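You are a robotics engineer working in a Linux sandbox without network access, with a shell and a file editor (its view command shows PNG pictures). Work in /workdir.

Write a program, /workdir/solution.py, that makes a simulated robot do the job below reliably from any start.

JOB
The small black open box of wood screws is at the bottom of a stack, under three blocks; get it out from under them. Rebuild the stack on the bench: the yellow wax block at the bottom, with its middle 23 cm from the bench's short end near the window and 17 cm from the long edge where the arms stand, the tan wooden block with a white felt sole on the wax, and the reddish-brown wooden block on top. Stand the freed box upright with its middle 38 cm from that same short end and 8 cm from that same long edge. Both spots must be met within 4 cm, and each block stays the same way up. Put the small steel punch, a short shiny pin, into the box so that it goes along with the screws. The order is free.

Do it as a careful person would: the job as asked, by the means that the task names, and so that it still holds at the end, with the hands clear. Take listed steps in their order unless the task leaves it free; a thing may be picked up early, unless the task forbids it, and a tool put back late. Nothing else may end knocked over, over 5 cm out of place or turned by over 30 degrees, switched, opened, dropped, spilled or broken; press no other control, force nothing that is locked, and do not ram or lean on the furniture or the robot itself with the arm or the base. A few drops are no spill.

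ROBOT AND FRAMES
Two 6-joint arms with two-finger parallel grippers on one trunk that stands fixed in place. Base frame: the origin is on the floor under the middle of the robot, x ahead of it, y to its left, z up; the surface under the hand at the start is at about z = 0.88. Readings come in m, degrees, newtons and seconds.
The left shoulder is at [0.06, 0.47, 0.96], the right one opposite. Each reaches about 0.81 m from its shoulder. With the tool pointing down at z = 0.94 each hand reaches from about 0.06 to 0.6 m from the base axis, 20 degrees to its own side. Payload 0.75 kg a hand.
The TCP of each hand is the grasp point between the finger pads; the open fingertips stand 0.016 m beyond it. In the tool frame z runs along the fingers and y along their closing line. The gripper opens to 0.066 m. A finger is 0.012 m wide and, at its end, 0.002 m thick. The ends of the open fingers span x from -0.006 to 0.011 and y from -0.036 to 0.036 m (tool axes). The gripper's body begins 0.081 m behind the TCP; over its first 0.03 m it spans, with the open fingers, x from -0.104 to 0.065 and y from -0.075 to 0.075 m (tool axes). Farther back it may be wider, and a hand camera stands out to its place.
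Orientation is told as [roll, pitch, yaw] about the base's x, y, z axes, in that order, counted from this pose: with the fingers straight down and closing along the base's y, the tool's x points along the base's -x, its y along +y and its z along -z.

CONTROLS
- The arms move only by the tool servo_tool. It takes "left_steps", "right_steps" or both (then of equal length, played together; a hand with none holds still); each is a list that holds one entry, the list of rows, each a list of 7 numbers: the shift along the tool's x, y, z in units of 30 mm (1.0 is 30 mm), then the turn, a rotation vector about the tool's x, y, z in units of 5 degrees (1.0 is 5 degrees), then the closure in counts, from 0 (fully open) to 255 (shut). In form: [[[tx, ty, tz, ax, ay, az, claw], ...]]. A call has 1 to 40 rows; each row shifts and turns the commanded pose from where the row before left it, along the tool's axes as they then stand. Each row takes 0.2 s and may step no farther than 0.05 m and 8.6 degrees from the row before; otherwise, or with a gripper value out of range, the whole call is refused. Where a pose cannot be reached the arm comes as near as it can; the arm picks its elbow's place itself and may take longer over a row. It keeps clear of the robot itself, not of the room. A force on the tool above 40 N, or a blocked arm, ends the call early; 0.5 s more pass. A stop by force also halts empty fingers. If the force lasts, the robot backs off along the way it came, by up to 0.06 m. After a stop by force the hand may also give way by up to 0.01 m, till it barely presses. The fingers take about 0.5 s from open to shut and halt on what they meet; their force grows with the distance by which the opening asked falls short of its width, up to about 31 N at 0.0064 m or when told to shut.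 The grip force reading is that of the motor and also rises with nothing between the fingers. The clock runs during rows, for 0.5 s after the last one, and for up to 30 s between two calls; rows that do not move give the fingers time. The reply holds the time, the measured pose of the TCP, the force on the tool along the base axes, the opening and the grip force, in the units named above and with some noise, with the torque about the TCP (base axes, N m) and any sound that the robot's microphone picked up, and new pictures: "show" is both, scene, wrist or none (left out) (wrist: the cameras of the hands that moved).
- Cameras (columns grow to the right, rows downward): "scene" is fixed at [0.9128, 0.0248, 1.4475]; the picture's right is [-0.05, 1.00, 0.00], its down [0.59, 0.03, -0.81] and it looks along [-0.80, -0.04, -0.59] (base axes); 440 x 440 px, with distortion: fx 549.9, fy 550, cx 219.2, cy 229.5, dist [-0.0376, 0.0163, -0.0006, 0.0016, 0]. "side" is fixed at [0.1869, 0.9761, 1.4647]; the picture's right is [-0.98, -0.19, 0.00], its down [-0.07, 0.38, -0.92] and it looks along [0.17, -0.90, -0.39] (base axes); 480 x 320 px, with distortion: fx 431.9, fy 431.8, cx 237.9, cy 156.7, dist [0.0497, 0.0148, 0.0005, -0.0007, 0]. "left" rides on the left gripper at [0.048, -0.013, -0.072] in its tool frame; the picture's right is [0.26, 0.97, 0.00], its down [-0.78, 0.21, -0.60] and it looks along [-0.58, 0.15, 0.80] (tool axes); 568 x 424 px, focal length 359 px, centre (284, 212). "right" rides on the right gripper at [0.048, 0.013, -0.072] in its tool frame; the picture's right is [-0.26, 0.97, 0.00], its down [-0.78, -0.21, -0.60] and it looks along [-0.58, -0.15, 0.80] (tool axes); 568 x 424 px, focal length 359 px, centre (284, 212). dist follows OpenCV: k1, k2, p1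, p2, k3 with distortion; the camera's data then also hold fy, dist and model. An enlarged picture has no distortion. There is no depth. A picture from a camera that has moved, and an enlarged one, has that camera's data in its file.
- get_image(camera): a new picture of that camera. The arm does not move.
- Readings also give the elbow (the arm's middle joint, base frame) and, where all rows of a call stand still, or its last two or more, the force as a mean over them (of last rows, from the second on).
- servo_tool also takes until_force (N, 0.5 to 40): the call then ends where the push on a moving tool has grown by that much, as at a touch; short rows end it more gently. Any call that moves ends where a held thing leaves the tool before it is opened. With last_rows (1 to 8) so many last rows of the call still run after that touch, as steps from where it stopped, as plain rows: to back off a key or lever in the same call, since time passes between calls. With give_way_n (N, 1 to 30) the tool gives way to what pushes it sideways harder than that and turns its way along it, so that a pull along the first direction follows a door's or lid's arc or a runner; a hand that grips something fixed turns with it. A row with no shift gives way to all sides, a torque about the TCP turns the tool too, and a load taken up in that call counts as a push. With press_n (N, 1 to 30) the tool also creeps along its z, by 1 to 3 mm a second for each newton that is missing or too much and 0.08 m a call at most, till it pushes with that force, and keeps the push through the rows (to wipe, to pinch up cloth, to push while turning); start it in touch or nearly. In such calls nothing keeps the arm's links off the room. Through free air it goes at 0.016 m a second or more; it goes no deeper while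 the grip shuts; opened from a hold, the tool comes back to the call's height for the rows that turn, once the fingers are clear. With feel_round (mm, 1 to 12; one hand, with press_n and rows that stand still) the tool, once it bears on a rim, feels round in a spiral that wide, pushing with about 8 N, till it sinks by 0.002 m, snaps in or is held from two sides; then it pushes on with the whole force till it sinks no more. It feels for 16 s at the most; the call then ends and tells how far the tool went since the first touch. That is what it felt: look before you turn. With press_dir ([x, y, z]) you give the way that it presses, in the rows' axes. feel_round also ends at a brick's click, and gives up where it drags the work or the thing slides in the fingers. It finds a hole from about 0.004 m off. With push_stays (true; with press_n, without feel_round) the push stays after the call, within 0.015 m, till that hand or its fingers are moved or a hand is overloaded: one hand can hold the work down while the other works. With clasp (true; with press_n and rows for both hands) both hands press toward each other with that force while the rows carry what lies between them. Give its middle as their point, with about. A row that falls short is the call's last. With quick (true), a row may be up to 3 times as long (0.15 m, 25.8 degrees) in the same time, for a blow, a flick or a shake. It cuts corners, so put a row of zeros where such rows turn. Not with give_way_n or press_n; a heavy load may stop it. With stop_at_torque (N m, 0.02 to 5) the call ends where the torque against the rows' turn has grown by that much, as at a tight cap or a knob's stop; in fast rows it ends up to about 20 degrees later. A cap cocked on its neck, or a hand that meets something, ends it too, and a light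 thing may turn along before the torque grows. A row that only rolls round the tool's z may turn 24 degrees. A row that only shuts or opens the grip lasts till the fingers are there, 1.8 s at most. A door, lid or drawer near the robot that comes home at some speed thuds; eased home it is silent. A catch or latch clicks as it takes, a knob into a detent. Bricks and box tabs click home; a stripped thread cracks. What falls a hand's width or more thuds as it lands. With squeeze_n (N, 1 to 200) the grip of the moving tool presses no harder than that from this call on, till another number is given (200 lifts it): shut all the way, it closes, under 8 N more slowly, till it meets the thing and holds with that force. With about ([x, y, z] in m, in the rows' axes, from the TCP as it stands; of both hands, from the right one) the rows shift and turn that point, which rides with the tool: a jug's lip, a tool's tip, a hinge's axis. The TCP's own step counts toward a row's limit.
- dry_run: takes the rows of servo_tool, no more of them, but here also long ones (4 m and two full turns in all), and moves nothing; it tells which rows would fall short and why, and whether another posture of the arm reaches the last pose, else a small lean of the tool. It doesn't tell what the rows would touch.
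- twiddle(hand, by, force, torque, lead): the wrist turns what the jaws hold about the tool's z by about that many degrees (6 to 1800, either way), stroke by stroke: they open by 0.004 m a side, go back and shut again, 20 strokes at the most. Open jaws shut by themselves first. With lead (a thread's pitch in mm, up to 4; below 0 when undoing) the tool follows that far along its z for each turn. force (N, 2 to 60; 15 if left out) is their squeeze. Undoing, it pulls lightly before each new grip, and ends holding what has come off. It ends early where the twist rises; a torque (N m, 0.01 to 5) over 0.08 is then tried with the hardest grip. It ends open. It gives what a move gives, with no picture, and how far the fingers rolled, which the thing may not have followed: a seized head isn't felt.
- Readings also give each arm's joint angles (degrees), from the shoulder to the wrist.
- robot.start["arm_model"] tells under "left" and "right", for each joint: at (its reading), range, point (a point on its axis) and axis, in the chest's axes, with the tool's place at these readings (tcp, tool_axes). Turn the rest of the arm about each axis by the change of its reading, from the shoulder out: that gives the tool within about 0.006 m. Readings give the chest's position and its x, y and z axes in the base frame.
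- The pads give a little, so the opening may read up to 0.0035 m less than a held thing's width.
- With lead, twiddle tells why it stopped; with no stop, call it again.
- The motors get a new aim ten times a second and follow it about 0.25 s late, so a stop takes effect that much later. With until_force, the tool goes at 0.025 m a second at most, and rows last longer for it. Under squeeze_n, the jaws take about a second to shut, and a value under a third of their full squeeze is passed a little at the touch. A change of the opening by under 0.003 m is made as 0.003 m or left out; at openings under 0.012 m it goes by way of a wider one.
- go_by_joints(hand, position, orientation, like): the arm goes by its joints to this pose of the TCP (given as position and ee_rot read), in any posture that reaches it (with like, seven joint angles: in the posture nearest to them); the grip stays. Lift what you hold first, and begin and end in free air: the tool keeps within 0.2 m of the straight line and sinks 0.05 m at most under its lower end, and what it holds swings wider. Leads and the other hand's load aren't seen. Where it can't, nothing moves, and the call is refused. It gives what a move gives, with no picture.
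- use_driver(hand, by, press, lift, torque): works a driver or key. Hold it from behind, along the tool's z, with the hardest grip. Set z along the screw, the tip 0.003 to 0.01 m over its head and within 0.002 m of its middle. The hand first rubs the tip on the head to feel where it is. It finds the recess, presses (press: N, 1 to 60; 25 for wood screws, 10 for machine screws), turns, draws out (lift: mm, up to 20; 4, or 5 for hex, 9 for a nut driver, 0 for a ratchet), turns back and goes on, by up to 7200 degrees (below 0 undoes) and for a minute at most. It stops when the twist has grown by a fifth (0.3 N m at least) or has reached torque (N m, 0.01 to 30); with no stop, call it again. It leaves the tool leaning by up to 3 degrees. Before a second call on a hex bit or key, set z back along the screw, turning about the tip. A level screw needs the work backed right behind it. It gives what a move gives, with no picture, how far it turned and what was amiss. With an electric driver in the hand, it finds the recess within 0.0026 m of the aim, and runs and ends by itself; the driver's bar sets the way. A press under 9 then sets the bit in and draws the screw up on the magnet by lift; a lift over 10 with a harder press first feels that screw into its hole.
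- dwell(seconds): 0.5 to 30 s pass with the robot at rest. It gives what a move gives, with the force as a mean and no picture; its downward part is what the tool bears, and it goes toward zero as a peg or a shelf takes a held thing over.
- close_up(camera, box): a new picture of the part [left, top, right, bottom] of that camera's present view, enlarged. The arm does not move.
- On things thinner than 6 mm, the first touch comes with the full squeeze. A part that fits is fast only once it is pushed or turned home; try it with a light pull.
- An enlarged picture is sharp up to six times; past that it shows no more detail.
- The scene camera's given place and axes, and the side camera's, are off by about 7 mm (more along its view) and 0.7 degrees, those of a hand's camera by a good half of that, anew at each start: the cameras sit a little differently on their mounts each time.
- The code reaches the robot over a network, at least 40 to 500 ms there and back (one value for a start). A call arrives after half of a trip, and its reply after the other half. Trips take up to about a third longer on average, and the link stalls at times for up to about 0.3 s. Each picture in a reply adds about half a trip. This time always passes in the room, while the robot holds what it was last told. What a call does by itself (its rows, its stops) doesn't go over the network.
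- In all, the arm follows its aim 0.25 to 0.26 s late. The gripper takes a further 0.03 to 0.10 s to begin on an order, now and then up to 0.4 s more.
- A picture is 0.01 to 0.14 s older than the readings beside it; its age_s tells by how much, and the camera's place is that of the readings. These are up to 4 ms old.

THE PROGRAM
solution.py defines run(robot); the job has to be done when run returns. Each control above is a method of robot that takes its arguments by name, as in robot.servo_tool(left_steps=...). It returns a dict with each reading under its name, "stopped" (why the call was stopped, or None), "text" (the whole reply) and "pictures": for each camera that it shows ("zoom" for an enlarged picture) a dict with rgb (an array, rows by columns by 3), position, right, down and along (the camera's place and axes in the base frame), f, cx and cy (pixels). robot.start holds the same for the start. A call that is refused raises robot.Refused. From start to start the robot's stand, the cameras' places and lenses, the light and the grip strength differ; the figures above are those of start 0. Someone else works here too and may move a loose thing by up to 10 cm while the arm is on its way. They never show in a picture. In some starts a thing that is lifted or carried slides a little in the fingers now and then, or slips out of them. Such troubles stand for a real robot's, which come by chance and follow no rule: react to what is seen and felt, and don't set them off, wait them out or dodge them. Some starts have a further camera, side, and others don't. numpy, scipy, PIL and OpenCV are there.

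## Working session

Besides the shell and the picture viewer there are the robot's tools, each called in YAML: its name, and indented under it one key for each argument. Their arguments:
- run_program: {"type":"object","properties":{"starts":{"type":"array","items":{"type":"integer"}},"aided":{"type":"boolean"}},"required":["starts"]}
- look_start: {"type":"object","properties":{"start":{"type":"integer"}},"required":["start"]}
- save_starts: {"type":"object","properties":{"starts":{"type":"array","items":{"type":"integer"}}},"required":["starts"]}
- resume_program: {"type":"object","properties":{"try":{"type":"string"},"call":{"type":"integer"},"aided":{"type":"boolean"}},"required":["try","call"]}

Start 0 reads:
time: 0.0
left_position: [0.2623, 0.1232, 1.1189]
left_ee_rot: [0.4, 0.2, 0.0]
left_wrist_force: [-0.3, -0.3, 0.3]
left_torque: [0.0, -0.05, 0.01]
left_opening: 0.066
left_grip_force: 0.1
left_joint angles: [59.7, 10.3, 0.0, 65.3, 0.0, 104.8, 59.7]
left_elbow: [0.1169, 0.373, 1.244]
right_position: [0.2633, -0.1222, 1.1179]
right_ee_rot: [-0.7, 0.4, 0.0]
right_wrist_force: [1.0, -0.2, -1.0]
right_torque: [0.06, -0.04, 0.01]
right_opening: 0.066
right_grip_force: 0.0
right_joint angles: [59.7, 10.9, 0.0, 64.8, 0.0, 105.1, 59.6]
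right_elbow: [0.1179, -0.3711, 1.243]
chest position: [0.0, -0.0001, 0.9599]
chest axes: [[1.0, 0.0, 0.0], [0.0, 1.0, 0.0], [0.0, 0.0, 1.0]]
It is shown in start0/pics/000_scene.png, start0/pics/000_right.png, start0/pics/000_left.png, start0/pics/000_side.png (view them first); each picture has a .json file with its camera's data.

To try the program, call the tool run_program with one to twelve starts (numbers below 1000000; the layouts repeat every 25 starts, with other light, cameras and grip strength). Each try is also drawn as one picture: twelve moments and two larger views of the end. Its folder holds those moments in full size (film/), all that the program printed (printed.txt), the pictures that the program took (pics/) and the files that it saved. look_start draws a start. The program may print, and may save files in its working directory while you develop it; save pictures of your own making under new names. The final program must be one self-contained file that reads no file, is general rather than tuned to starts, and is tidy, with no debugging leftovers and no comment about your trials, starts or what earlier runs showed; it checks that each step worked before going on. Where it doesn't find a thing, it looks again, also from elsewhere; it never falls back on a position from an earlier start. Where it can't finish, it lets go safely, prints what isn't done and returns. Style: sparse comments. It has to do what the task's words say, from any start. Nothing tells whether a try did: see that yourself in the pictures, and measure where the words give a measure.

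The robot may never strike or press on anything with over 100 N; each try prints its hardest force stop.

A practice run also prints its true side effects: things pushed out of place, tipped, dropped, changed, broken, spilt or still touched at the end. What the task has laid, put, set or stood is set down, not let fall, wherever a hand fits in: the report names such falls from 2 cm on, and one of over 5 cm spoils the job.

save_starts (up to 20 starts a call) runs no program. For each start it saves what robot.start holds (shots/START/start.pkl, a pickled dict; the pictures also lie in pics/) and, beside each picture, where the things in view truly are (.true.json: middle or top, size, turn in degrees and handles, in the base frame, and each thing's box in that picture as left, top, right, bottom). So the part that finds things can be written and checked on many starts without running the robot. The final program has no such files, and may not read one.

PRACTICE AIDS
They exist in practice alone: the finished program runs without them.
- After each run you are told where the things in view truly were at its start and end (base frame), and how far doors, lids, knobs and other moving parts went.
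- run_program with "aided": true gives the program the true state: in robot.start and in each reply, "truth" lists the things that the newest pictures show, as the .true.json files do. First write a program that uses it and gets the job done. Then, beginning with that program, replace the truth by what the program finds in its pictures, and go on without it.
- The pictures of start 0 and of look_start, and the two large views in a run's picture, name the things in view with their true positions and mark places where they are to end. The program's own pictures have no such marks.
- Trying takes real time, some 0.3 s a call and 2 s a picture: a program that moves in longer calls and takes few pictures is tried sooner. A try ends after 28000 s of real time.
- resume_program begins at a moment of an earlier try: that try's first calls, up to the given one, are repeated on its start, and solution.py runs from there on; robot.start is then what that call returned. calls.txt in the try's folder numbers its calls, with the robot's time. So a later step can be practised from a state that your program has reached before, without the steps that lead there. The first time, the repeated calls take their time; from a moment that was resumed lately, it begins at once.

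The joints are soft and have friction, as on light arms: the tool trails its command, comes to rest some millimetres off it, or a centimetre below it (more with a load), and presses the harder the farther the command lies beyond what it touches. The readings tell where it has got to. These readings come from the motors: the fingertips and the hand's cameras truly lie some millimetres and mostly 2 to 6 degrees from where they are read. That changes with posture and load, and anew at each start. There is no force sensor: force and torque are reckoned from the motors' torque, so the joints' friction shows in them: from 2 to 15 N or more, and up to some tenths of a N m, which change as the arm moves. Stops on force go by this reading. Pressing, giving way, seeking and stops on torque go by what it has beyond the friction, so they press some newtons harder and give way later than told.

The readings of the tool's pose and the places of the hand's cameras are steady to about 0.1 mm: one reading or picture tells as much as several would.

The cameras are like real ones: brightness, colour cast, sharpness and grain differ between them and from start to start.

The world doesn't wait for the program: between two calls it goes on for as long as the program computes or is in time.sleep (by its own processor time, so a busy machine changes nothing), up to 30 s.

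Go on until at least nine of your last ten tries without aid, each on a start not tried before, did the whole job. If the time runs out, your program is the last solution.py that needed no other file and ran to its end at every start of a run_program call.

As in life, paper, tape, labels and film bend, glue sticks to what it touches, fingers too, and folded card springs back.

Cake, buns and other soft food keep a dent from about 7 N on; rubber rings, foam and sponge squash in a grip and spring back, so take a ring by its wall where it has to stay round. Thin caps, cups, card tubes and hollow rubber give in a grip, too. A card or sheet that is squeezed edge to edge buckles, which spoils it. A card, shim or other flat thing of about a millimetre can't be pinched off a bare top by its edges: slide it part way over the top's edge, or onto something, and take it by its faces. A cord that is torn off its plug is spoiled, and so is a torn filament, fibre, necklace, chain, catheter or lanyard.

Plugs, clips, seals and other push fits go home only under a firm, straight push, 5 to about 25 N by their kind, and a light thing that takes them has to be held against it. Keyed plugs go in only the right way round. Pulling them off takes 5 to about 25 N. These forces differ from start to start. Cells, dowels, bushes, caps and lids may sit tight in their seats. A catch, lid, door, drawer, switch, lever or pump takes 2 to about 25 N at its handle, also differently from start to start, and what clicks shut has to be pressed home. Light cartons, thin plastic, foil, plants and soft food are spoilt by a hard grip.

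```bash
cd /workdir; ls -laR . | head -60; cat start0/pics/*.json; nproc; free -g; python3 -c "import cv2, numpy, scipy; print(cv2.__version__, numpy.__version__, scipy.__version__)"; pip list 2>/dev/null
```

```text
.:
total 16
drwxr-xr-x  4 agent agent 4096 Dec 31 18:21 .
drwxr-xr-x 22 root  root  4096 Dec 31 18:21 ..
drwxr-xr-x  2 agent agent 4096 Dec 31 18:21 pics
drwxr-xr-x  3 agent agent 4096 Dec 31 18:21 start0

./pics:
total 8
drwxr-xr-x 2 agent agent 4096 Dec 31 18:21 .
drwxr-xr-x 4 agent agent 4096 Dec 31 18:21 ..

./start0:
total 12
drwxr-xr-x 3 agent agent 4096 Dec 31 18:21 .
drwxr-xr-x 4 agent agent 4096 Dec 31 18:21 ..
drwxr-xr-x 2 agent agent 4096 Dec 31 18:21 pics

./start0/pics:
total 1144
drwxr-xr-x 2 agent agent   4096 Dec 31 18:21 .
drwxr-xr-x 3 agent agent   4096 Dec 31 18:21 ..
-rw-r--r-- 1 agent agent    193 Jan  1  1970 000_left.json
-rw-r--r-- 1 agent agent 349003 Jan  1  1970 000_left.png
-rw-r--r-- 1 agent agent    200 Jan  1  1970 000_right.json
-rw-r--r-- 1 agent agent 288599 Jan  1  1970 000_right.png
-rw-r--r-- 1 agent agent    277 Jan  1  1970 000_scene.json
-rw-r--r-- 1 agent agent 298013 Jan  1  1970 000_scene.png
-rw-r--r-- 1 agent agent    277 Jan  1  1970 000_side.json
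-rw-r--r-- 1 agent agent 201109 Jan  1  1970 000_side.png
{"position": [0.2134, 0.109, 1.1923], "right": [-0.256, 0.9666, 0.0067], "down": [0.7778, 0.2018, 0.5952], "along": [0.574, 0.1576, -0.8036], "f": 358.7, "cx": 284.0, "cy": 212.0, "age_s": 0.1}{"position": [0.2156, -0.1082, 1.1898], "right": [0.2557, 0.9666, -0.0149], "down": [0.7801, -0.1973, 0.5938], "along": [0.571, -0.1635, -0.8045], "f": 358.7, "cx": 284.0, "cy": 212.0, "age_s": 0.102}{"position": [0.9128, 0.0248, 1.4475], "right": [-0.0502, 0.9987, 0.0], "down": [0.5921, 0.0298, -0.8053], "along": [-0.8043, -0.0404, -0.5929], "f": 549.9, "cx": 219.2, "cy": 229.5, "fy": 550.0, "dist": [-0.0376, 0.0163, -0.0006, 0.0016, 0], "model": "radial", "age_s": 0.088}{"position": [0.1869, 0.9761, 1.4647], "right": [-0.9825, -0.1865, 0.0], "down": [-0.0727, 0.3833, -0.9208], "along": [0.1717, -0.9046, -0.3901], "f": 431.9, "cx": 237.9, "cy": 156.7, "fy": 431.8, "dist": [0.0497, 0.0148, 0.0005, -0.0007, 0], "model": "radial", "age_s": 0.078}2
               total        used        free      shared  buff/cache   available
Mem:               3           0           3           0           0           3
Swap:              0           0           0
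4.12.0 2.3.5 1.16.1
```

View /workdir/start0/pics/000_scene.png

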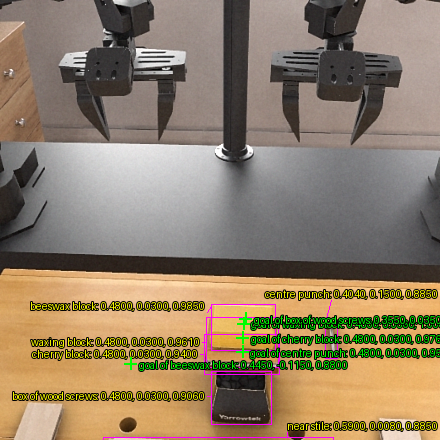

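View /workdir/start0/pics/000_right.png

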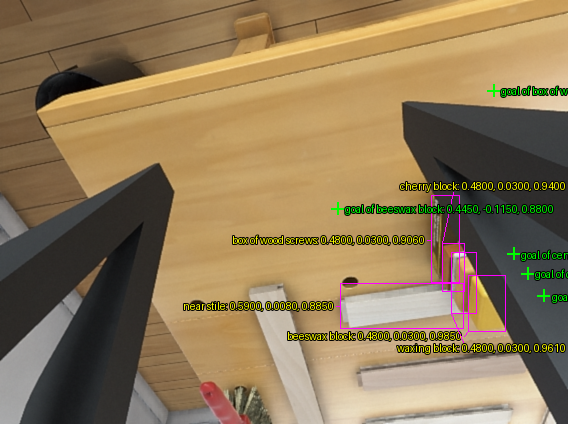

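View /workdir/start0/pics/000_left.png

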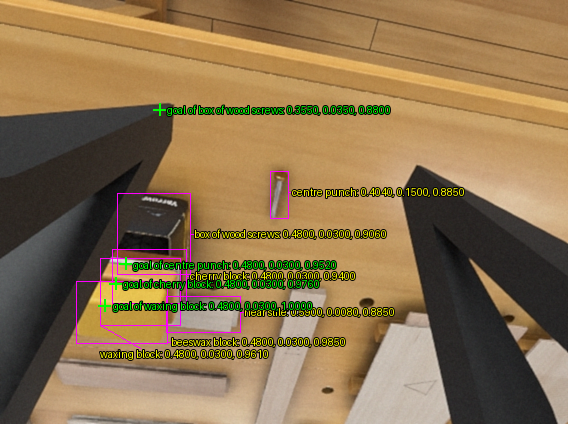

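View /workdir/start0/pics/000_side.png

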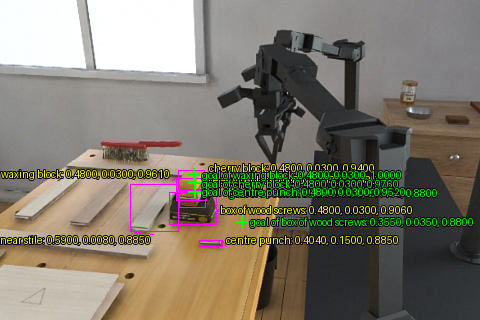

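save_starts:
  starts: [0,1,2,3,4,5,6,7,8,9,10,11,12,13,14,15,16,17,18,19]

```text
shots/0: start.pkl, pics/000_scene.true.json, pics/000_right.true.json, pics/000_left.true.json, pics/000_side.true.json
shots/1: start.pkl, pics/000_scene.true.json, pics/000_right.true.json, pics/000_left.true.json, pics/000_side.true.json
shots/2: start.pkl, pics/000_scene.true.json, pics/000_right.true.json, pics/000_left.true.json, pics/000_side.true.json
shots/3: start.pkl, pics/000_scene.true.json, pics/000_right.true.json, pics/000_left.true.json, pics/000_side.true.json
shots/4: start.pkl, pics/000_scene.true.json, pics/000_right.true.json, pics/000_left.true.json, pics/000_side.true.json
shots/5: start.pkl, pics/000_scene.true.json, pics/000_right.true.json, pics/000_left.true.json, pics/000_side.true.json
shots/6: start.pkl, pics/000_scene.true.json, pics/000_right.true.json, pics/000_left.true.json, pics/000_side.true.json
shots/7: start.pkl, pics/000_scene.true.json, pics/000_right.true.json, pics/000_left.true.json, pics/000_side.true.json
shots/8: start.pkl, pics/000_scene.true.json, pics/000_right.true.json, pics/000_left.true.json, pics/000_side.true.json
shots/9: start.pkl, pics/000_scene.true.json, pics/000_right.true.json, pics/000_left.true.json, pics/000_side.true.json
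shots/10: start.pkl, pics/000_scene.true.json, pics/000_right.true.json, pics/000_left.true.json, pics/000_side.true.json
shots/11: start.pkl, pics/000_scene.true.json, pics/000_right.true.json, pics/000_left.true.json, pics/000_side.true.json
shots/12: start.pkl, pics/000_scene.true.json, pics/000_right.true.json, pics/000_left.true.json, pics/000_side.true.json
shots/13: start.pkl, pics/000_scene.true.json, pics/000_right.true.json, pics/000_left.true.json, pics/000_side.true.json
shots/14: start.pkl, pics/000_scene.true.json, pics/000_right.true.json, pics/000_left.true.json, pics/000_side.true.json
shots/15: start.pkl, pics/000_scene.true.json, pics/000_right.true.json, pics/000_left.true.json, pics/000_side.true.json
shots/16: start.pkl, pics/000_scene.true.json, pics/000_right.true.json, pics/000_left.true.json, pics/000_side.true.json
shots/17: start.pkl, pics/000_scene.true.json, pics/000_right.true.json, pics/000_left.true.json, pics/000_side.true.json
shots/18: start.pkl, pics/000_scene.true.json, pics/000_right.true.json, pics/000_left.true.json, pics/000_side.true.json
shots/19: start.pkl, pics/000_scene.true.json, pics/000_right.true.json, pics/000_left.true.json, pics/000_side.true.json
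```

```bash
cd /workdir; ls shots/0 shots/0/pics; for f in shots/0/pics/*.true.json; do echo $f; cat $f; echo; done; python3 -c "
import pickle
d=pickle.load(open('shots/0/start.pkl','rb'))
for k,v in d.items():
    if k=='pictures':
        for c,p in v.items(): print(c,{a:(b if a!='rgb' else b.shape) for a,b in p.items()})
    else: print(k,v)
"
```

```text
shots/0:
pics
start.pkl

shots/0/pics:
000_left.json
000_left.png
000_left.true.json
000_right.json
000_right.png
000_right.true.json
000_scene.json
000_scene.png
000_scene.true.json
000_side.json
000_side.png
000_side.true.json
shots/0/pics/000_left.true.json
{"time_s": 0.0, "things": [{"name": "beeswax block", "centre": [0.48, 0.03, 0.985], "size": [0.07, 0.048, 0.024], "yaw": -90.0, "tilt": 0, "foot_top_z": [0.973, 0.997], "box": [76, 281, 167, 343]}, {"name": "assembly end", "top": [0.625, 0.295, 0.88], "size": [1.27, 0.692], "yaw": -90.0}, {"name": "waxing block", "centre": [0.48, 0.03, 0.961], "size": [0.08, 0.056, 0.024], "yaw": -90.0, "tilt": 0, "foot_top_z": [0.949, 0.973], "box": [100, 258, 180, 325]}, {"name": "cherry block", "centre": [0.48, 0.03, 0.94], "size": [0.085, 0.045, 0.017], "yaw": -90.0, "tilt": 0, "foot_top_z": [0.932, 0.949], "box": [112, 249, 186, 303]}, {"name": "box of wood screws", "centre": [0.48, 0.03, 0.906], "size": [0.112, 0.072, 0.052], "yaw": 0.0, "tilt": 0, "foot_top_z": [0.88, 0.932], "box": [117, 193, 190, 274]}, {"name": "centre punch", "centre": [0.404, 0.15, 0.885], "size": [0.014, 0.013, 0.053], "yaw": -90.0, "tilt": 86, "foot_top_z": [0.876, 0.894], "box": [270, 171, 288, 218]}, {"name": "near stile", "centre": [0.59, 0.008, 0.885], "size": [0.046, 0.011, 0.248], "yaw": 180.0, "tilt": 90, "foot_top_z": [0.88, 0.891], "box": [166, 296, 240, 332]}]}
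shots/0/pics/000_right.true.json
{"time_s": 0.0, "things": [{"name": "beeswax block", "centre": [0.48, 0.03, 0.985], "size": [0.07, 0.048, 0.024], "yaw": -90.0, "tilt": 0, "foot_top_z": [0.973, 0.997], "box": [468, 275, 505, 331]}, {"name": "assembly end", "top": [0.625, 0.295, 0.88], "size": [1.27, 0.692], "yaw": -90.0}, {"name": "waxing block", "centre": [0.48, 0.03, 0.961], "size": [0.08, 0.056, 0.024], "yaw": -90.0, "tilt": 0, "foot_top_z": [0.949, 0.973], "box": [451, 252, 476, 313]}, {"name": "cherry block", "centre": [0.48, 0.03, 0.94], "size": [0.085, 0.045, 0.017], "yaw": -90.0, "tilt": 0, "foot_top_z": [0.932, 0.949], "box": [442, 243, 464, 291]}, {"name": "box of wood screws", "centre": [0.48, 0.03, 0.906], "size": [0.112, 0.072, 0.052], "yaw": 0.0, "tilt": 0, "foot_top_z": [0.88, 0.932], "box": [431, 195, 459, 282]}, {"name": "centre punch", "centre": [0.404, 0.15, 0.885], "size": [0.014, 0.013, 0.053], "yaw": -90.0, "tilt": 86, "foot_top_z": [0.876, 0.894]}, {"name": "near stile", "centre": [0.59, 0.008, 0.885], "size": [0.046, 0.011, 0.248], "yaw": 180.0, "tilt": 90, "foot_top_z": [0.88, 0.891], "box": [340, 283, 463, 328]}]}
shots/0/pics/000_scene.true.json
{"time_s": 0.0, "things": [{"name": "beeswax block", "centre": [0.48, 0.03, 0.985], "size": [0.07, 0.048, 0.024], "yaw": -90.0, "tilt": 0, "foot_top_z": [0.973, 0.997], "box": [211, 304, 275, 350]}, {"name": "assembly end", "top": [0.625, 0.295, 0.88], "size": [1.27, 0.692], "yaw": -90.0}, {"name": "waxing block", "centre": [0.48, 0.03, 0.961], "size": [0.08, 0.056, 0.024], "yaw": -90.0, "tilt": 0, "foot_top_z": [0.949, 0.973], "box": [206, 317, 278, 367]}, {"name": "cherry block", "centre": [0.48, 0.03, 0.94], "size": [0.085, 0.045, 0.017], "yaw": -90.0, "tilt": 0, "foot_top_z": [0.932, 0.949], "box":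 [204, 334, 279, 374]}, {"name": "box of wood screws", "centre": [0.48, 0.03, 0.906], "size": [0.112, 0.072, 0.052], "yaw": 0.0, "tilt": 0, "foot_top_z": [0.88, 0.932], "box": [211, 371, 271, 424]}, {"name": "centre punch", "centre": [0.404, 0.15, 0.885], "size": [0.014, 0.013, 0.053], "yaw": -90.0, "tilt": 86, "foot_top_z": [0.876, 0.894], "box": [325, 322, 337, 358]}, {"name": "near stile", "centre": [0.59, 0.008, 0.885], "size": [0.046, 0.011, 0.248], "yaw": 180.0, "tilt": 90, "foot_top_z": [0.88, 0.891], "box": [103, 437, 333, 462]}]}
shots/0/pics/000_side.true.json
{"time_s": 0.0, "things": [{"name": "beeswax block", "centre": [0.48, 0.03, 0.985], "size": [0.07, 0.048, 0.024], "yaw": -90.0, "tilt": 0, "foot_top_z": [0.973, 0.997], "box": [178, 170, 204, 190]}, {"name": "assembly end", "top": [0.625, 0.295, 0.88], "size": [1.27, 0.692], "yaw": -90.0}, {"name": "waxing block", "centre": [0.48, 0.03, 0.961], "size": [0.08, 0.056, 0.024], "yaw": -90.0, "tilt": 0, "foot_top_z": [0.949, 0.973], "box": [176, 178, 206, 200]}, {"name": "cherry block", "centre": [0.48, 0.03, 0.94], "size": [0.085, 0.045, 0.017], "yaw": -90.0, "tilt": 0, "foot_top_z": [0.932, 0.949], "box": [179, 189, 205, 207]}, {"name": "box of wood screws", "centre": [0.48, 0.03, 0.906], "size": [0.112, 0.072, 0.052], "yaw": 0.0, "tilt": 0, "foot_top_z": [0.88, 0.932], "box": [169, 192, 216, 224]}, {"name": "centre punch", "centre": [0.404, 0.15, 0.885], "size": [0.014, 0.013, 0.053], "yaw": -90.0, "tilt": 86, "foot_top_z": [0.876, 0.894], "box": [199, 240, 222, 246]}, {"name": "near stile", "centre": [0.59, 0.008, 0.885], "size": [0.046, 0.011, 0.248], "yaw": 180.0, "tilt": 90, "foot_top_z": [0.88, 0.891], "box": [130, 184, 178, 231]}]}
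stopped None
text time: 0.0
left_position: [0.2623, 0.1232, 1.1189]
left_ee_rot: [0.4, 0.2, 0.0]
left_wrist_force: [-0.3, -0.3, 0.3]
left_torque: [0.0, -0.05, 0.01]
left_opening: 0.066
left_grip_force: 0.1
left_joint angles: [59.7, 10.3, 0.0, 65.3, 0.0, 104.8, 59.7]
left_elbow: [0.1169, 0.373, 1.244]
right_position: [0.2633, -0.1222, 1.1179]
right_ee_rot: [-0.7, 0.4, 0.0]
right_wrist_force: [1.0, -0.2, -1.0]
right_torque: [0.06, -0.04, 0.01]
right_opening: 0.066
right_grip_force: 0.0
right_joint angles: [59.7, 10.9, 0.0, 64.8, 0.0, 105.1, 59.6]
right_elbow: [0.1179, -0.3711, 1.243]
chest position: [0.0, -0.0001, 0.9599]
chest axes: [[1.0, 0.0, 0.0], [0.0, 1.0, 0.0], [0.0, 0.0, 1.0]]
time 0.0
left_position [0.2623, 0.1232, 1.1189]
left_ee_rot [0.4, 0.2, 0.0]
left_wrist_force [-0.3, -0.3, 0.3]
left_torque [0.0, -0.05, 0.01]
left_opening 0.066
left_grip_force 0.1
left_joint angles [59.7, 10.3, 0.0, 65.3, 0.0, 104.8, 59.7]
left_elbow [0.1169, 0.373, 1.244]
right_position [0.2633, -0.1222, 1.1179]
right_ee_rot [-0.7, 0.4, 0.0]
right_wrist_force [1.0, -0.2, -1.0]
right_torque [0.06, -0.04, 0.01]
right_opening 0.066
right_grip_force 0.0
right_joint angles [59.7, 10.9, 0.0, 64.8, 0.0, 105.1, 59.6]
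right_elbow [0.1179, -0.3711, 1.243]
chest position [0.0, -0.0001, 0.9599]
chest axes [[1.0, 0.0, 0.0], [0.0, 1.0, 0.0], [0.0, 0.0, 1.0]]
scene {'position': array([0.9128, 0.0248, 1.4475]), 'right': array([-0.0502,  0.9987,  0.    ]), 'down': array([ 0.5921,  0.0298, -0.8053]), 'along': array([-0.8043, -0.0404, -0.5929]), 'f': 549.9, 'cx': 219.2, 'cy': 229.5, 'fy': 550.0, 'dist': array([-0.0376,  0.0163, -0.0006,  0.0016,  0.    ]), 'model': 'radial', 'age_s': 0.088, 'rgb': (440, 440, 3)}
right {'position': array([ 0.2156, -0.1082,  1.1898]), 'right': array([ 0.2557,  0.9666, -0.0149]), 'down': array([ 0.7801, -0.1973,  0.5938]), 'along': array([ 0.571 , -0.1635, -0.8045]), 'f': 358.7, 'cx': 284.0, 'cy': 212.0, 'age_s': 0.102, 'rgb': (424, 568, 3)}
left {'position': array([0.2134, 0.109 , 1.1923]), 'right': array([-0.256 ,  0.9666,  0.0067]), 'down': array([0.7778, 0.2018, 0.5952]), 'along': array([ 0.574 ,  0.1576, -0.8036]), 'f': 358.7, 'cx': 284.0, 'cy': 212.0, 'age_s': 0.1, 'rgb': (424, 568, 3)}
side {'position': array([0.1869, 0.9761, 1.4647]), 'right': array([-0.9825, -0.1865,  0.    ]), 'down': array([-0.0727,  0.3833, -0.9208]), 'along': array([ 0.1717, -0.9046, -0.3901]), 'f': 431.9, 'cx': 237.9, 'cy': 156.7, 'fy': 431.8, 'dist': array([ 0.0497,  0.0148,  0.0005, -0.0007,  0.    ]), 'model': 'radial', 'age_s': 0.078, 'rgb': (320, 480, 3)}
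arm_model {'left': {'at': [59.74, 10.33, 0.0, 65.34, -0.01, 104.82, 59.7], 'range': [[-175.0, 175.0], [-104.0, 70.0], [0.0, 0.0], [2.0, 178.0], [-175.0, 175.0], [-105.0, 126.0], [-175.0, 175.0]], 'point': [[0.06, 0.47, -0.048], [0.06, 0.47, 0.0], [0.06, 0.47, 0.0], [0.1166, 0.3729, 0.2845], [0.2143, 0.2056, 0.334], [0.2631, 0.1219, 0.3587], [0.2627, 0.1227, 0.254]], 'axis': [[0.0, 0.0, -1.0], [0.8638, 0.5039, 0.0], [0.0, 0.0, 0.0], [0.8638, 0.5039, 0.0], [-0.4882, 0.8369, -0.2476], [0.8637, 0.5039, 0.0002], [0.004, -0.0074, 1.0]], 'slides': [False, False, False, False, False, False, False], 'tcp': [0.2623, 0.1234, 0.159], 'tool_axes': [[-1.0, -0.0001, 0.0032], [-0.0001, 1.0, 0.0074], [-0.0032, 0.0074, -1.0]]}, 'right': {'at': [59.69, 10.85, 0.0, 64.85, 0.02, 105.11, 59.63], 'range': [[-175.0, 175.0], [-104.0, 70.0], [0.0, 0.0], [2.0, 178.0], [-175.0, 175.0], [-105.0, 126.0], [-175.0, 175.0]], 'point': [[0.06, -0.47, -0.0481], [0.06, -0.47, 0.0], [0.06, -0.47, 0.0], [0.118, -0.3707, 0.2834], [0.2158, -0.2034, 0.3328], [0.2647, -0.1198, 0.3575], [0.2639, -0.121, 0.2528]], 'axis': [[0.0, 0.0, 1.0], [-0.8633, 0.5046, 0.0], [0.0, 0.0, 0.0], [-0.8633, 0.5046, 0.0], [0.489, 0.8366, 0.247], [-0.8634, 0.5045, 0.0004], [-0.0075, -0.0121, -0.9999]], 'slides': [False, False, False, False, False, False, False], 'tcp': [0.2633, -0.1222, 0.1578], 'tool_axes': [[-1.0, -0.0003, 0.0067], [-0.0004, 0.9999, -0.0121], [-0.0067, -0.0121, -0.9999]]}}
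```

save_starts:
  starts: [20,21,22,23,24]

```text
shots/20: start.pkl, pics/000_scene.true.json, pics/000_right.true.json, pics/000_left.true.json, pics/000_side.true.json
shots/21: start.pkl, pics/000_scene.true.json, pics/000_right.true.json, pics/000_left.true.json, pics/000_side.true.json
shots/22: start.pkl, pics/000_scene.true.json, pics/000_right.true.json, pics/000_left.true.json, pics/000_side.true.json
shots/23: start.pkl, pics/000_scene.true.json, pics/000_right.true.json, pics/000_left.true.json, pics/000_side.true.json
shots/24: start.pkl, pics/000_scene.true.json, pics/000_right.true.json, pics/000_left.true.json, pics/000_side.true.json
```

```bash
cd /workdir; mkdir -p dev; cat > dev/summ.py <<'E'
import pickle, json, glob, numpy as np
for s in range(25):
    d=pickle.load(open(f'shots/{s}/start.pkl','rb'))
    th={}
    for f in glob.glob(f'shots/{s}/pics/*.true.json'):
        for t in json.load(open(f))['things']: th[t['name']]=t
    print('==',s,list(d['pictures']), d['left_position'],d['right_position'],d['chest position'], d['pictures']['scene']['position'], d['pictures']['scene']['rgb'].shape, d['pictures']['scene']['f'],d['pictures']['left']['f'],d['pictures']['left']['rgb'].shape)
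    for n,t in sorted(th.items()):
        print('   ',n,t.get('centre',t.get('top')),t['size'],t['yaw'],t.get('tilt'))
E
python3 dev/summ.py
```

```text
== 0 ['scene', 'right', 'left', 'side'] [0.2623, 0.1232, 1.1189] [0.2633, -0.1222, 1.1179] [0.0, -0.0001, 0.9599] [0.9128 0.0248 1.4475] (440, 440, 3) 549.9 358.7 (424, 568, 3)
    assembly end [0.625, 0.295, 0.88] [1.27, 0.692] -90.0 None
    beeswax block [0.48, 0.03, 0.985] [0.07, 0.048, 0.024] -90.0 0
    box of wood screws [0.48, 0.03, 0.906] [0.112, 0.072, 0.052] 0.0 0
    centre punch [0.404, 0.15, 0.885] [0.014, 0.013, 0.053] -90.0 86
    cherry block [0.48, 0.03, 0.94] [0.085, 0.045, 0.017] -90.0 0
    near stile [0.59, 0.008, 0.885] [0.046, 0.011, 0.248] 180.0 90
    waxing block [0.48, 0.03, 0.961] [0.08, 0.056, 0.024] -90.0 0
== 1 ['scene', 'right', 'left', 'side'] [0.2624, 0.1245, 1.1182] [0.2813, -0.0723, 1.1176] [0.0001, -0.0002, 0.9601] [0.8225 0.187  1.4666] (440, 440, 3) 568.5 358.7 (424, 568, 3)
    assembly end [0.575, 0.295, 0.88] [1.27, 0.692] -90.0 None
    beeswax block [0.43, 0.03, 0.985] [0.07, 0.048, 0.024] -90.0 0
    box of wood screws [0.43, 0.03, 0.906] [0.112, 0.072, 0.052] 0.0 0
    centre punch [0.354, 0.15, 0.885] [0.014, 0.013, 0.053] -90.0 86
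    cherry block [0.43, 0.03, 0.94] [0.085, 0.045, 0.017] -90.0 0
    near stile [0.54, 0.008, 0.885] [0.046, 0.011, 0.248] 180.0 90
    waxing block [0.43, 0.03, 0.961] [0.08, 0.056, 0.024] -90.0 0
== 2 ['scene', 'right', 'left', 'side'] [0.28, 0.0772, 1.1175] [0.3125, -0.1671, 1.119] [-0.0, 0.0001, 0.9602] [0.2393 0.816  1.6986] (440, 440, 3) 578.4 358.7 (424, 568, 3)
    assembly end [0.575, 0.245, 0.88] [1.27, 0.692] -90.0 None
    beeswax block [0.43, -0.02, 0.985] [0.07, 0.048, 0.024] -90.0 0
    box of wood screws [0.43, -0.02, 0.906] [0.112, 0.072, 0.052] 0.0 0
    centre punch [0.354, 0.1, 0.885] [0.014, 0.013, 0.053] -90.0 86
    cherry block [0.43, -0.02, 0.94] [0.085, 0.045, 0.017] -90.0 0
    near stile [0.54, -0.042, 0.885] [0.046, 0.011, 0.248] 180.0 90
    waxing block [0.43, -0.02, 0.961] [0.08, 0.056, 0.024] -90.0 0
== 3 ['scene', 'right', 'left', 'side'] [0.3076, 0.1753, 1.1186] [0.2783, -0.0819, 1.1175] [0.0001, -0.0001, 0.9599] [1.1473 0.0732 1.7219] (440, 440, 3) 578.4 358.7 (424, 568, 3)
    assembly end [0.625, 0.295, 0.88] [1.27, 0.692] -90.0 None
    beeswax block [0.48, 0.03, 0.985] [0.07, 0.048, 0.024] -90.0 0
    box of wood screws [0.48, 0.03, 0.906] [0.112, 0.072, 0.052] 0.0 0
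    centre punch [0.404, 0.15, 0.885] [0.014, 0.013, 0.053] -90.0 86
    cherry block [0.48, 0.03, 0.94] [0.085, 0.045, 0.017] -90.0 0
    near stile [0.59, 0.008, 0.885] [0.046, 0.011, 0.248] 180.0 90
    waxing block [0.48, 0.03, 0.961] [0.08, 0.056, 0.024] -90.0 0
== 4 ['scene', 'right', 'left', 'side'] [0.3016, 0.1863, 1.1185] [0.272, -0.1015, 1.1181] [0.0001, -0.0001, 0.96] [ 0.5262 -0.9254  1.4445] (440, 440, 3) 578.4 358.7 (424, 568, 3)
    assembly end [0.575, 0.295, 0.88] [1.27, 0.692] -90.0 None
    back panel insert [0.621, 0.403, 0.903] [0.247, 0.159, 0.003] 2.0 0
    beeswax block [0.43, 0.03, 0.985] [0.07, 0.048, 0.024] -90.0 0
    box of wood screws [0.43, 0.03, 0.906] [0.112, 0.072, 0.052] 0.0 0
    centre punch [0.354, 0.15, 0.885] [0.014, 0.013, 0.053] -90.0 86
    cherry block [0.43, 0.03, 0.94] [0.085, 0.045, 0.017] -90.0 0
    near stile [0.54, 0.008, 0.885] [0.046, 0.011, 0.248] 180.0 90
    waxing block [0.43, 0.03, 0.961] [0.08, 0.056, 0.024] -90.0 0
== 5 ['scene', 'right', 'left', 'side'] [0.2678, 0.1126, 1.1181] [0.3138, -0.1647, 1.118] [-0.0001, 0.0002, 0.9599] [ 0.4299 -0.6915  1.273 ] (440, 440, 3) 577.8 358.7 (424, 568, 3)
    assembly end [0.625, 0.245, 0.88] [1.27, 0.692] -90.0 None
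    beeswax block [0.48, -0.02, 0.985] [0.07, 0.048, 0.024] -90.0 0
    box of wood screws [0.48, -0.02, 0.906] [0.112, 0.072, 0.052] 0.0 0
    centre punch [0.404, 0.1, 0.885] [0.014, 0.013, 0.053] -90.0 86
    cherry block [0.48, -0.02, 0.94] [0.085, 0.045, 0.017] -90.0 0
    near stile [0.59, -0.042, 0.885] [0.046, 0.011, 0.248] 180.0 90
    waxing block [0.48, -0.02, 0.961] [0.08, 0.056, 0.024] -90.0 0
== 6 ['scene', 'right', 'left', 'side'] [0.2678, 0.1126, 1.1185] [0.2723, -0.0998, 1.1175] [0.0, -0.0, 0.96] [ 0.2103 -0.542   1.4892] (440, 440, 3) 572.5 358.7 (424, 568, 3)
    assembly end [0.625, 0.295, 0.88] [1.27, 0.692] -90.0 None
    beeswax block [0.48, 0.03, 0.985] [0.07, 0.048, 0.024] -90.0 0
    box of wood screws [0.48, 0.03, 0.906] [0.112, 0.072, 0.052] 0.0 0
    centre punch [0.404, 0.15, 0.885] [0.014, 0.013, 0.053] -90.0 86
    cherry block [0.48, 0.03, 0.94] [0.085, 0.045, 0.017] -90.0 0
    near stile [0.59, 0.008, 0.885] [0.046, 0.011, 0.248] 180.0 90
    waxing block [0.48, 0.03, 0.961] [0.08, 0.056, 0.024] -90.0 0
== 7 ['scene', 'right', 'left', 'side'] [0.2705, 0.1067, 1.149] [0.2711, -0.1036, 1.1175] [-0.0, 0.0001, 0.96] [0.8078 0.0617 1.5201] (440, 440, 3) 549.6 358.7 (424, 568, 3)
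    assembly end [0.575, 0.295, 0.88] [1.27, 0.692] -90.0 None
    beeswax block [0.43, 0.03, 0.985] [0.07, 0.048, 0.024] -90.0 0
    box of wood screws [0.43, 0.03, 0.906] [0.112, 0.072, 0.052] 0.0 0
    centre punch [0.354, 0.15, 0.885] [0.014, 0.013, 0.053] -90.0 86
    cherry block [0.43, 0.03, 0.94] [0.085, 0.045, 0.017] -90.0 0
    near stile [0.54, 0.008, 0.885] [0.046, 0.011, 0.248] 180.0 90
    waxing block [0.43, 0.03, 0.961] [0.08, 0.056, 0.024] -90.0 0
== 8 ['scene', 'right', 'left', 'side'] [0.2724, 0.1009, 1.1177] [0.3021, -0.1855, 1.1186] [0.0002, -0.0, 0.9598] [1.031  0.2831 1.7255] (440, 440, 3) 578.4 358.7 (424, 568, 3)
    assembly end [0.575, 0.245, 0.88] [1.27, 0.692] -90.0 None
    beeswax block [0.43, -0.02, 0.985] [0.07, 0.048, 0.024] -90.0 0
    box of wood screws [0.43, -0.02, 0.906] [0.112, 0.072, 0.052] 0.0 0
    centre punch [0.354, 0.1, 0.885] [0.014, 0.013, 0.053] -90.0 86
    cherry block [0.43, -0.02, 0.94] [0.085, 0.045, 0.017] -90.0 0
    near stile [0.54, -0.042, 0.885] [0.046, 0.011, 0.248] 180.0 90
    waxing block [0.43, -0.02, 0.961] [0.08, 0.056, 0.024] -90.0 0
== 9 ['scene', 'right', 'left', 'side'] [0.3129, 0.1673, 1.1185] [0.2748, -0.0926, 1.1182] [-0.0, -0.0001, 0.96] [ 0.2405 -0.5212  1.5148] (440, 440, 3) 568.2 358.7 (424, 568, 3)
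    assembly end [0.625, 0.295, 0.88] [1.27, 0.692] -90.0 None
    beeswax block [0.48, 0.03, 0.985] [0.07, 0.048, 0.024] -90.0 0
    box of wood screws [0.48, 0.03, 0.906] [0.112, 0.072, 0.052] 0.0 0
    centre punch [0.404, 0.15, 0.885] [0.014, 0.013, 0.053] -90.0 86
    cherry block [0.48, 0.03, 0.94] [0.085, 0.045, 0.017] -90.0 0
    near stile [0.59, 0.008, 0.885] [0.046, 0.011, 0.248] 180.0 90
    waxing block [0.48, 0.03, 0.961] [0.08, 0.056, 0.024] -90.0 0
== 10 ['scene', 'right', 'left', 'side'] [0.2651, 0.1196, 1.1188] [0.2643, -0.1197, 1.1188] [-0.0001, 0.0, 0.9602] [ 0.541  -0.6067  1.2674] (440, 440, 3) 578.4 358.7 (424, 568, 3)
    assembly end [0.575, 0.295, 0.88] [1.27, 0.692] -90.0 None
    beeswax block [0.43, 0.03, 0.985] [0.07, 0.048, 0.024] -90.0 0
    box of wood screws [0.43, 0.03, 0.906] [0.112, 0.072, 0.052] 0.0 0
    centre punch [0.354, 0.15, 0.885] [0.014, 0.013, 0.053] -90.0 86
    cherry block [0.43, 0.03, 0.94] [0.085, 0.045, 0.017] -90.0 0
    near stile [0.54, 0.007, 0.885] [0.046, 0.011, 0.248] 180.0 90
    waxing block [0.43, 0.03, 0.961] [0.08, 0.056, 0.024] -90.0 0
== 11 ['scene', 'right', 'left', 'side'] [0.267, 0.1126, 1.1184] [0.2656, -0.1168, 1.1436] [0.0, -0.0, 0.96] [ 0.4929 -0.6742  1.2878] (440, 440, 3) 578.4 358.7 (424, 568, 3)
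    assembly end [0.625, 0.245, 0.88] [1.27, 0.692] -90.0 None
    beeswax block [0.48, -0.02, 0.985] [0.07, 0.048, 0.024] -90.0 0
    box of wood screws [0.48, -0.02, 0.906] [0.112, 0.072, 0.052] 0.0 0
    centre punch [0.404, 0.1, 0.885] [0.014, 0.013, 0.053] -90.0 86
    cherry block [0.48, -0.02, 0.94] [0.085, 0.045, 0.017] -90.0 0
    near stile [0.59, -0.042, 0.885] [0.046, 0.011, 0.248] 180.0 90
    waxing block [0.48, -0.02, 0.961] [0.08, 0.056, 0.024] -90.0 0
== 12 ['scene', 'right', 'left', 'side'] [0.3066, 0.1783, 1.1185] [0.2677, -0.1115, 1.1188] [-0.0001, -0.0001, 0.9599] [ 0.8006 -0.0568  1.5263] (440, 440, 3) 545.2 358.7 (424, 568, 3)
    assembly end [0.575, 0.295, 0.88] [1.27, 0.692] -90.0 None
    back panel insert [0.621, 0.403, 0.903] [0.247, 0.159, 0.003] 2.0 0
    beeswax block [0.43, 0.03, 0.985] [0.07, 0.048, 0.024] -90.0 0
    box of wood screws [0.43, 0.03, 0.906] [0.112, 0.072, 0.052] 0.0 0
    centre punch [0.354, 0.15, 0.885] [0.014, 0.013, 0.053] -90.0 86
    cherry block [0.43, 0.03, 0.94] [0.085, 0.045, 0.017] -90.0 0
    near stile [0.54, 0.007, 0.885] [0.046, 0.011, 0.248] 180.0 90
    waxing block [0.43, 0.03, 0.961] [0.08, 0.056, 0.024] -90.0 0
== 13 ['scene', 'right', 'left', 'side'] [0.2761, 0.0894, 1.1176] [0.3113, -0.1699, 1.1187] [0.0001, 0.0, 0.96] [0.7779 0.2969 1.4299] (440, 440, 3) 578.4 358.7 (424, 568, 3)
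    assembly end [0.575, 0.245, 0.88] [1.27, 0.692] -90.0 None
    beeswax block [0.43, -0.02, 0.985] [0.07, 0.048, 0.024] -90.0 0
    box of wood screws [0.43, -0.02, 0.906] [0.112, 0.072, 0.052] 0.0 0
    centre punch [0.354, 0.1, 0.885] [0.014, 0.013, 0.053] -90.0 86
    cherry block [0.43, -0.02, 0.94] [0.085, 0.045, 0.017] -90.0 0
    near stile [0.54, -0.042, 0.885] [0.046, 0.011, 0.248] 180.0 90
    waxing block [0.43, -0.02, 0.961] [0.08, 0.056, 0.024] -90.0 0
== 14 ['scene', 'right', 'left', 'side'] [0.2622, 0.1235, 1.1182] [0.2793, -0.0785, 1.1173] [0.0001, 0.0001, 0.9601] [0.82   0.1538 1.4834] (440, 440, 3) 560.2 358.7 (424, 568, 3)
    assembly end [0.575, 0.295, 0.88] [1.27, 0.692] -90.0 None
    beeswax block [0.43, 0.03, 0.985] [0.07, 0.048, 0.024] -90.0 0
    box of wood screws [0.43, 0.03, 0.906] [0.112, 0.072, 0.052] 0.0 0
    centre punch [0.354, 0.15, 0.885] [0.014, 0.013, 0.053] -90.0 86
    cherry block [0.43, 0.03, 0.94] [0.085, 0.045, 0.017] -90.0 0
    near stile [0.54, 0.008, 0.885] [0.046, 0.011, 0.248] 180.0 90
    waxing block [0.43, 0.03, 0.961] [0.08, 0.056, 0.024] -90.0 0
== 15 ['scene', 'right', 'left', 'side'] [0.2668, 0.1139, 1.1185] [0.2599, -0.1287, 1.1185] [0.0002, 0.0, 0.9601] [ 0.2294 -0.635   1.4068] (440, 440, 3) 578.4 358.7 (424, 568, 3)
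    assembly end [0.625, 0.245, 0.88] [1.27, 0.692] -90.0 None
    beeswax block [0.48, -0.02, 0.985] [0.07, 0.048, 0.024] -90.0 0
    box of wood screws [0.48, -0.02, 0.906] [0.112, 0.072, 0.052] 0.0 0
    centre punch [0.404, 0.1, 0.885] [0.014, 0.013, 0.053] -90.0 86
    cherry block [0.48, -0.02, 0.94] [0.085, 0.045, 0.017] -90.0 0
    near stile [0.59, -0.043, 0.885] [0.046, 0.011, 0.248] 180.0 90
    waxing block [0.48, -0.02, 0.961] [0.08, 0.056, 0.024] -90.0 0
== 16 ['scene', 'right', 'left', 'side'] [0.2994, 0.1892, 1.1191] [0.2756, -0.0902, 1.1179] [0.0, 0.0001, 0.96] [-0.1193  0.4171  1.5069] (440, 440, 3) 578.4 358.7 (424, 568, 3)
    assembly end [0.575, 0.295, 0.88] [1.27, 0.692] -90.0 None
    back panel insert [0.621, 0.403, 0.903] [0.247, 0.159, 0.003] 2.0 0
    beeswax block [0.43, 0.03, 0.985] [0.07, 0.048, 0.024] -90.0 0
    box of wood screws [0.43, 0.03, 0.906] [0.112, 0.072, 0.052] 0.0 0
    centre punch [0.354, 0.15, 0.885] [0.014, 0.013, 0.053] -90.0 86
    cherry block [0.43, 0.03, 0.94] [0.085, 0.045, 0.017] -90.0 0
    near stile [0.54, 0.007, 0.885] [0.046, 0.011, 0.248] 180.0 90
    waxing block [0.43, 0.03, 0.961] [0.08, 0.056, 0.024] -90.0 0
== 17 ['scene', 'right', 'left', 'side'] [0.2802, 0.0768, 1.1174] [0.2599, -0.1281, 1.1184] [0.0, -0.0002, 0.9603] [ 0.8058 -0.2458  1.4718] (440, 440, 3) 555.9 358.7 (424, 568, 3)
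    assembly end [0.575, 0.245, 0.88] [1.27, 0.692] -90.0 None
    beeswax block [0.43, -0.02, 0.985] [0.07, 0.048, 0.024] -90.0 0
    box of wood screws [0.43, -0.02, 0.906] [0.112, 0.072, 0.052] 0.0 0
    centre punch [0.354, 0.1, 0.885] [0.014, 0.013, 0.053] -90.0 86
    cherry block [0.43, -0.02, 0.94] [0.085, 0.045, 0.017] -90.0 0
    near stile [0.54, -0.042, 0.885] [0.046, 0.011, 0.248] 180.0 90
    waxing block [0.43, -0.02, 0.961] [0.08, 0.056, 0.024] -90.0 0
== 18 ['scene', 'right', 'left', 'side'] [0.2986, 0.1913, 1.1573] [0.2775, -0.0849, 1.1177] [-0.0001, -0.0001, 0.9599] [1.2428 0.3285 1.3395] (440, 440, 3) 578.4 358.7 (424, 568, 3)
    assembly end [0.575, 0.295, 0.88] [1.27, 0.692] -90.0 None
    beeswax block [0.43, 0.03, 0.985] [0.07, 0.048, 0.024] -90.0 0
    box of wood screws [0.43, 0.03, 0.906] [0.112, 0.072, 0.052] 0.0 0
    centre punch [0.354, 0.15, 0.885] [0.014, 0.013, 0.053] -90.0 86
    cherry block [0.43, 0.03, 0.94] [0.085, 0.045, 0.017] -90.0 0
    near stile [0.54, 0.008, 0.885] [0.046, 0.011, 0.248] 180.0 90
    waxing block [0.43, 0.03, 0.961] [0.08, 0.056, 0.024] -90.0 0
== 19 ['scene', 'right', 'left', 'side'] [0.2748, 0.093, 1.1176] [0.3064, -0.1786, 1.1193] [-0.0001, -0.0001, 0.96] [1.0143 0.2166 1.7722] (440, 440, 3) 578.4 358.7 (424, 568, 3)
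    assembly end [0.575, 0.245, 0.88] [1.27, 0.692] -90.0 None
    beeswax block [0.43, -0.02, 0.985] [0.07, 0.048, 0.024] -90.0 0
    box of wood screws [0.43, -0.02, 0.906] [0.112, 0.072, 0.052] 0.0 0
    centre punch [0.354, 0.1, 0.885] [0.014, 0.013, 0.053] -90.0 86
    cherry block [0.43, -0.02, 0.94] [0.085, 0.045, 0.017] -90.0 0
    near stile [0.54, -0.042, 0.885] [0.046, 0.011, 0.248] 180.0 90
    waxing block [0.43, -0.02, 0.961] [0.08, 0.056, 0.024] -90.0 0
== 20 ['scene', 'right', 'left', 'side'] [0.2808, 0.0734, 1.1176] [0.3004, -0.1872, 1.1189] [0.0001, -0.0, 0.9598] [ 0.897  -0.1854  1.3509] (440, 440, 3) 556.7 358.7 (424, 568, 3)
    assembly end [0.575, 0.245, 0.88] [1.27, 0.692] -90.0 None
    beeswax block [0.43, -0.02, 0.985] [0.07, 0.048, 0.024] -90.0 0
    box of wood screws [0.43, -0.02, 0.906] [0.112, 0.072, 0.052] 0.0 0
    centre punch [0.354, 0.1, 0.885] [0.014, 0.013, 0.053] -90.0 86
    cherry block [0.43, -0.02, 0.94] [0.085, 0.045, 0.017] -90.0 0
    near stile [0.54, -0.043, 0.885] [0.046, 0.011, 0.248] 180.0 90
    waxing block [0.43, -0.02, 0.961] [0.08, 0.056, 0.024] -90.0 0
== 21 ['scene', 'right', 'left', 'side'] [0.2815, 0.0727, 1.1174] [0.3084, -0.1736, 1.1188] [0.0002, 0.0001, 0.9601] [ 0.3913 -0.6874  1.3105] (440, 440, 3) 574.9 358.7 (424, 568, 3)
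    assembly end [0.625, 0.245, 0.88] [1.27, 0.692] -90.0 None
    beeswax block [0.48, -0.02, 0.985] [0.07, 0.048, 0.024] -90.0 0
    box of wood screws [0.48, -0.02, 0.906] [0.112, 0.072, 0.052] 0.0 0
    centre punch [0.404, 0.1, 0.885] [0.014, 0.013, 0.053] -90.0 86
    cherry block [0.48, -0.02, 0.94] [0.085, 0.045, 0.017] -90.0 0
    near stile [0.59, -0.042, 0.885] [0.046, 0.011, 0.248] 180.0 90
    waxing block [0.48, -0.02, 0.961] [0.08, 0.056, 0.024] -90.0 0
== 22 ['scene', 'right', 'left', 'side'] [0.2723, 0.1006, 1.1178] [0.3113, -0.1698, 1.1186] [-0.0001, 0.0002, 0.9601] [ 0.7958 -0.0651  1.5368] (440, 440, 3) 543.0 358.7 (424, 568, 3)
    assembly end [0.575, 0.245, 0.88] [1.27, 0.692] -90.0 None
    beeswax block [0.43, -0.02, 0.985] [0.07, 0.048, 0.024] -90.0 0
    box of wood screws [0.43, -0.02, 0.906] [0.112, 0.072, 0.052] 0.0 0
    centre punch [0.354, 0.1, 0.885] [0.014, 0.013, 0.053] -90.0 86
    cherry block [0.43, -0.02, 0.94] [0.085, 0.045, 0.017] -90.0 0
    near stile [0.54, -0.042, 0.885] [0.046, 0.011, 0.248] 180.0 90
    waxing block [0.43, -0.02, 0.961] [0.08, 0.056, 0.024] -90.0 0
== 23 ['scene', 'right', 'left', 'side'] [0.2661, 0.1163, 1.1189] [0.2708, -0.1035, 1.1178] [0.0001, 0.0, 0.96] [0.4048 0.7652 1.7621] (440, 440, 3) 578.4 358.7 (424, 568, 3)
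    assembly end [0.625, 0.245, 0.88] [1.27, 0.692] -90.0 None
    beeswax block [0.48, -0.02, 0.985] [0.07, 0.048, 0.024] -90.0 0
    box of wood screws [0.48, -0.02, 0.906] [0.112, 0.072, 0.052] 0.0 0
    centre punch [0.404, 0.1, 0.885] [0.014, 0.013, 0.053] -90.0 86
    cherry block [0.48, -0.02, 0.94] [0.085, 0.045, 0.017] -90.0 0
    near stile [0.59, -0.042, 0.885] [0.046, 0.011, 0.248] 180.0 90
    waxing block [0.48, -0.02, 0.961] [0.08, 0.056, 0.024] -90.0 0
== 24 ['scene', 'right', 'left', 'side'] [0.281, 0.0745, 1.1182] [0.3062, -0.1781, 1.1187] [-0.0, 0.0001, 0.9601] [1.1203 0.1653 1.6585] (440, 440, 3) 578.4 358.7 (424, 568, 3)
    assembly end [0.575, 0.245, 0.88] [1.27, 0.692] -90.0 None
    beeswax block [0.43, -0.02, 0.985] [0.07, 0.048, 0.024] -90.0 0
    box of wood screws [0.43, -0.02, 0.906] [0.112, 0.072, 0.052] 0.0 0
    centre punch [0.354, 0.1, 0.885] [0.014, 0.013, 0.053] -90.0 86
    cherry block [0.43, -0.02, 0.94] [0.085, 0.045, 0.017] -90.0 0
    near stile [0.54, -0.042, 0.885] [0.046, 0.011, 0.248] 180.0 90
    waxing block [0.43, -0.02, 0.961] [0.08, 0.056, 0.024] -90.0 0
```

```bash
cd /workdir; cat > dev/mont.py <<'E'
import cv2, numpy as np, sys
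def mont(files, cols, out, scale=1.0, labels=None):
    ims=[cv2.imread(f) if isinstance(f,str) else f for f in files]
    ims=[cv2.resize(i,None,fx=scale,fy=scale,interpolation=cv2.INTER_AREA if scale<1 else cv2.INTER_CUBIC) for i in ims]
    h=max(i.shape[0] for i in ims); w=max(i.shape[1] for i in ims)
    rows=(len(ims)+cols-1)//cols
    M=np.zeros((rows*h,cols*w,3),np.uint8)
    for k,i in enumerate(ims):
        r,c=divmod(k,cols); M[r*h:r*h+i.shape[0],c*w:c*w+i.shape[1]]=i
        cv2.putText(M,str(labels[k] if labels else k),(c*w+4,r*h+16),0,0.5,(0,0,255),1)
    cv2.imwrite(out,M)
if __name__=='__main__':
    mont(sys.argv[4:],int(sys.argv[2]),sys.argv[1],float(sys.argv[3]),[f.split('/')[-1] for f in sys.argv[4:]])
E
cd dev; python3 -c "
from mont import *
mont([f'../shots/{s}/pics/000_scene.png' for s in range(12)],4,'m_scene0.png')
mont([f'../shots/{s}/pics/000_scene.png' for s in range(12,25)],5,'m_scene1.png',0.9,list(range(12,25)))
mont([f'../shots/{s}/pics/000_left.png' for s in range(9)],3,'m_left.png')
mont([f'../shots/{s}/pics/000_right.png' for s in range(9)],3,'m_right.png')
mont([f'../shots/{s}/pics/000_side.png' for s in range(12)],4,'m_side.png')
"
```

```text
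(no output)
```

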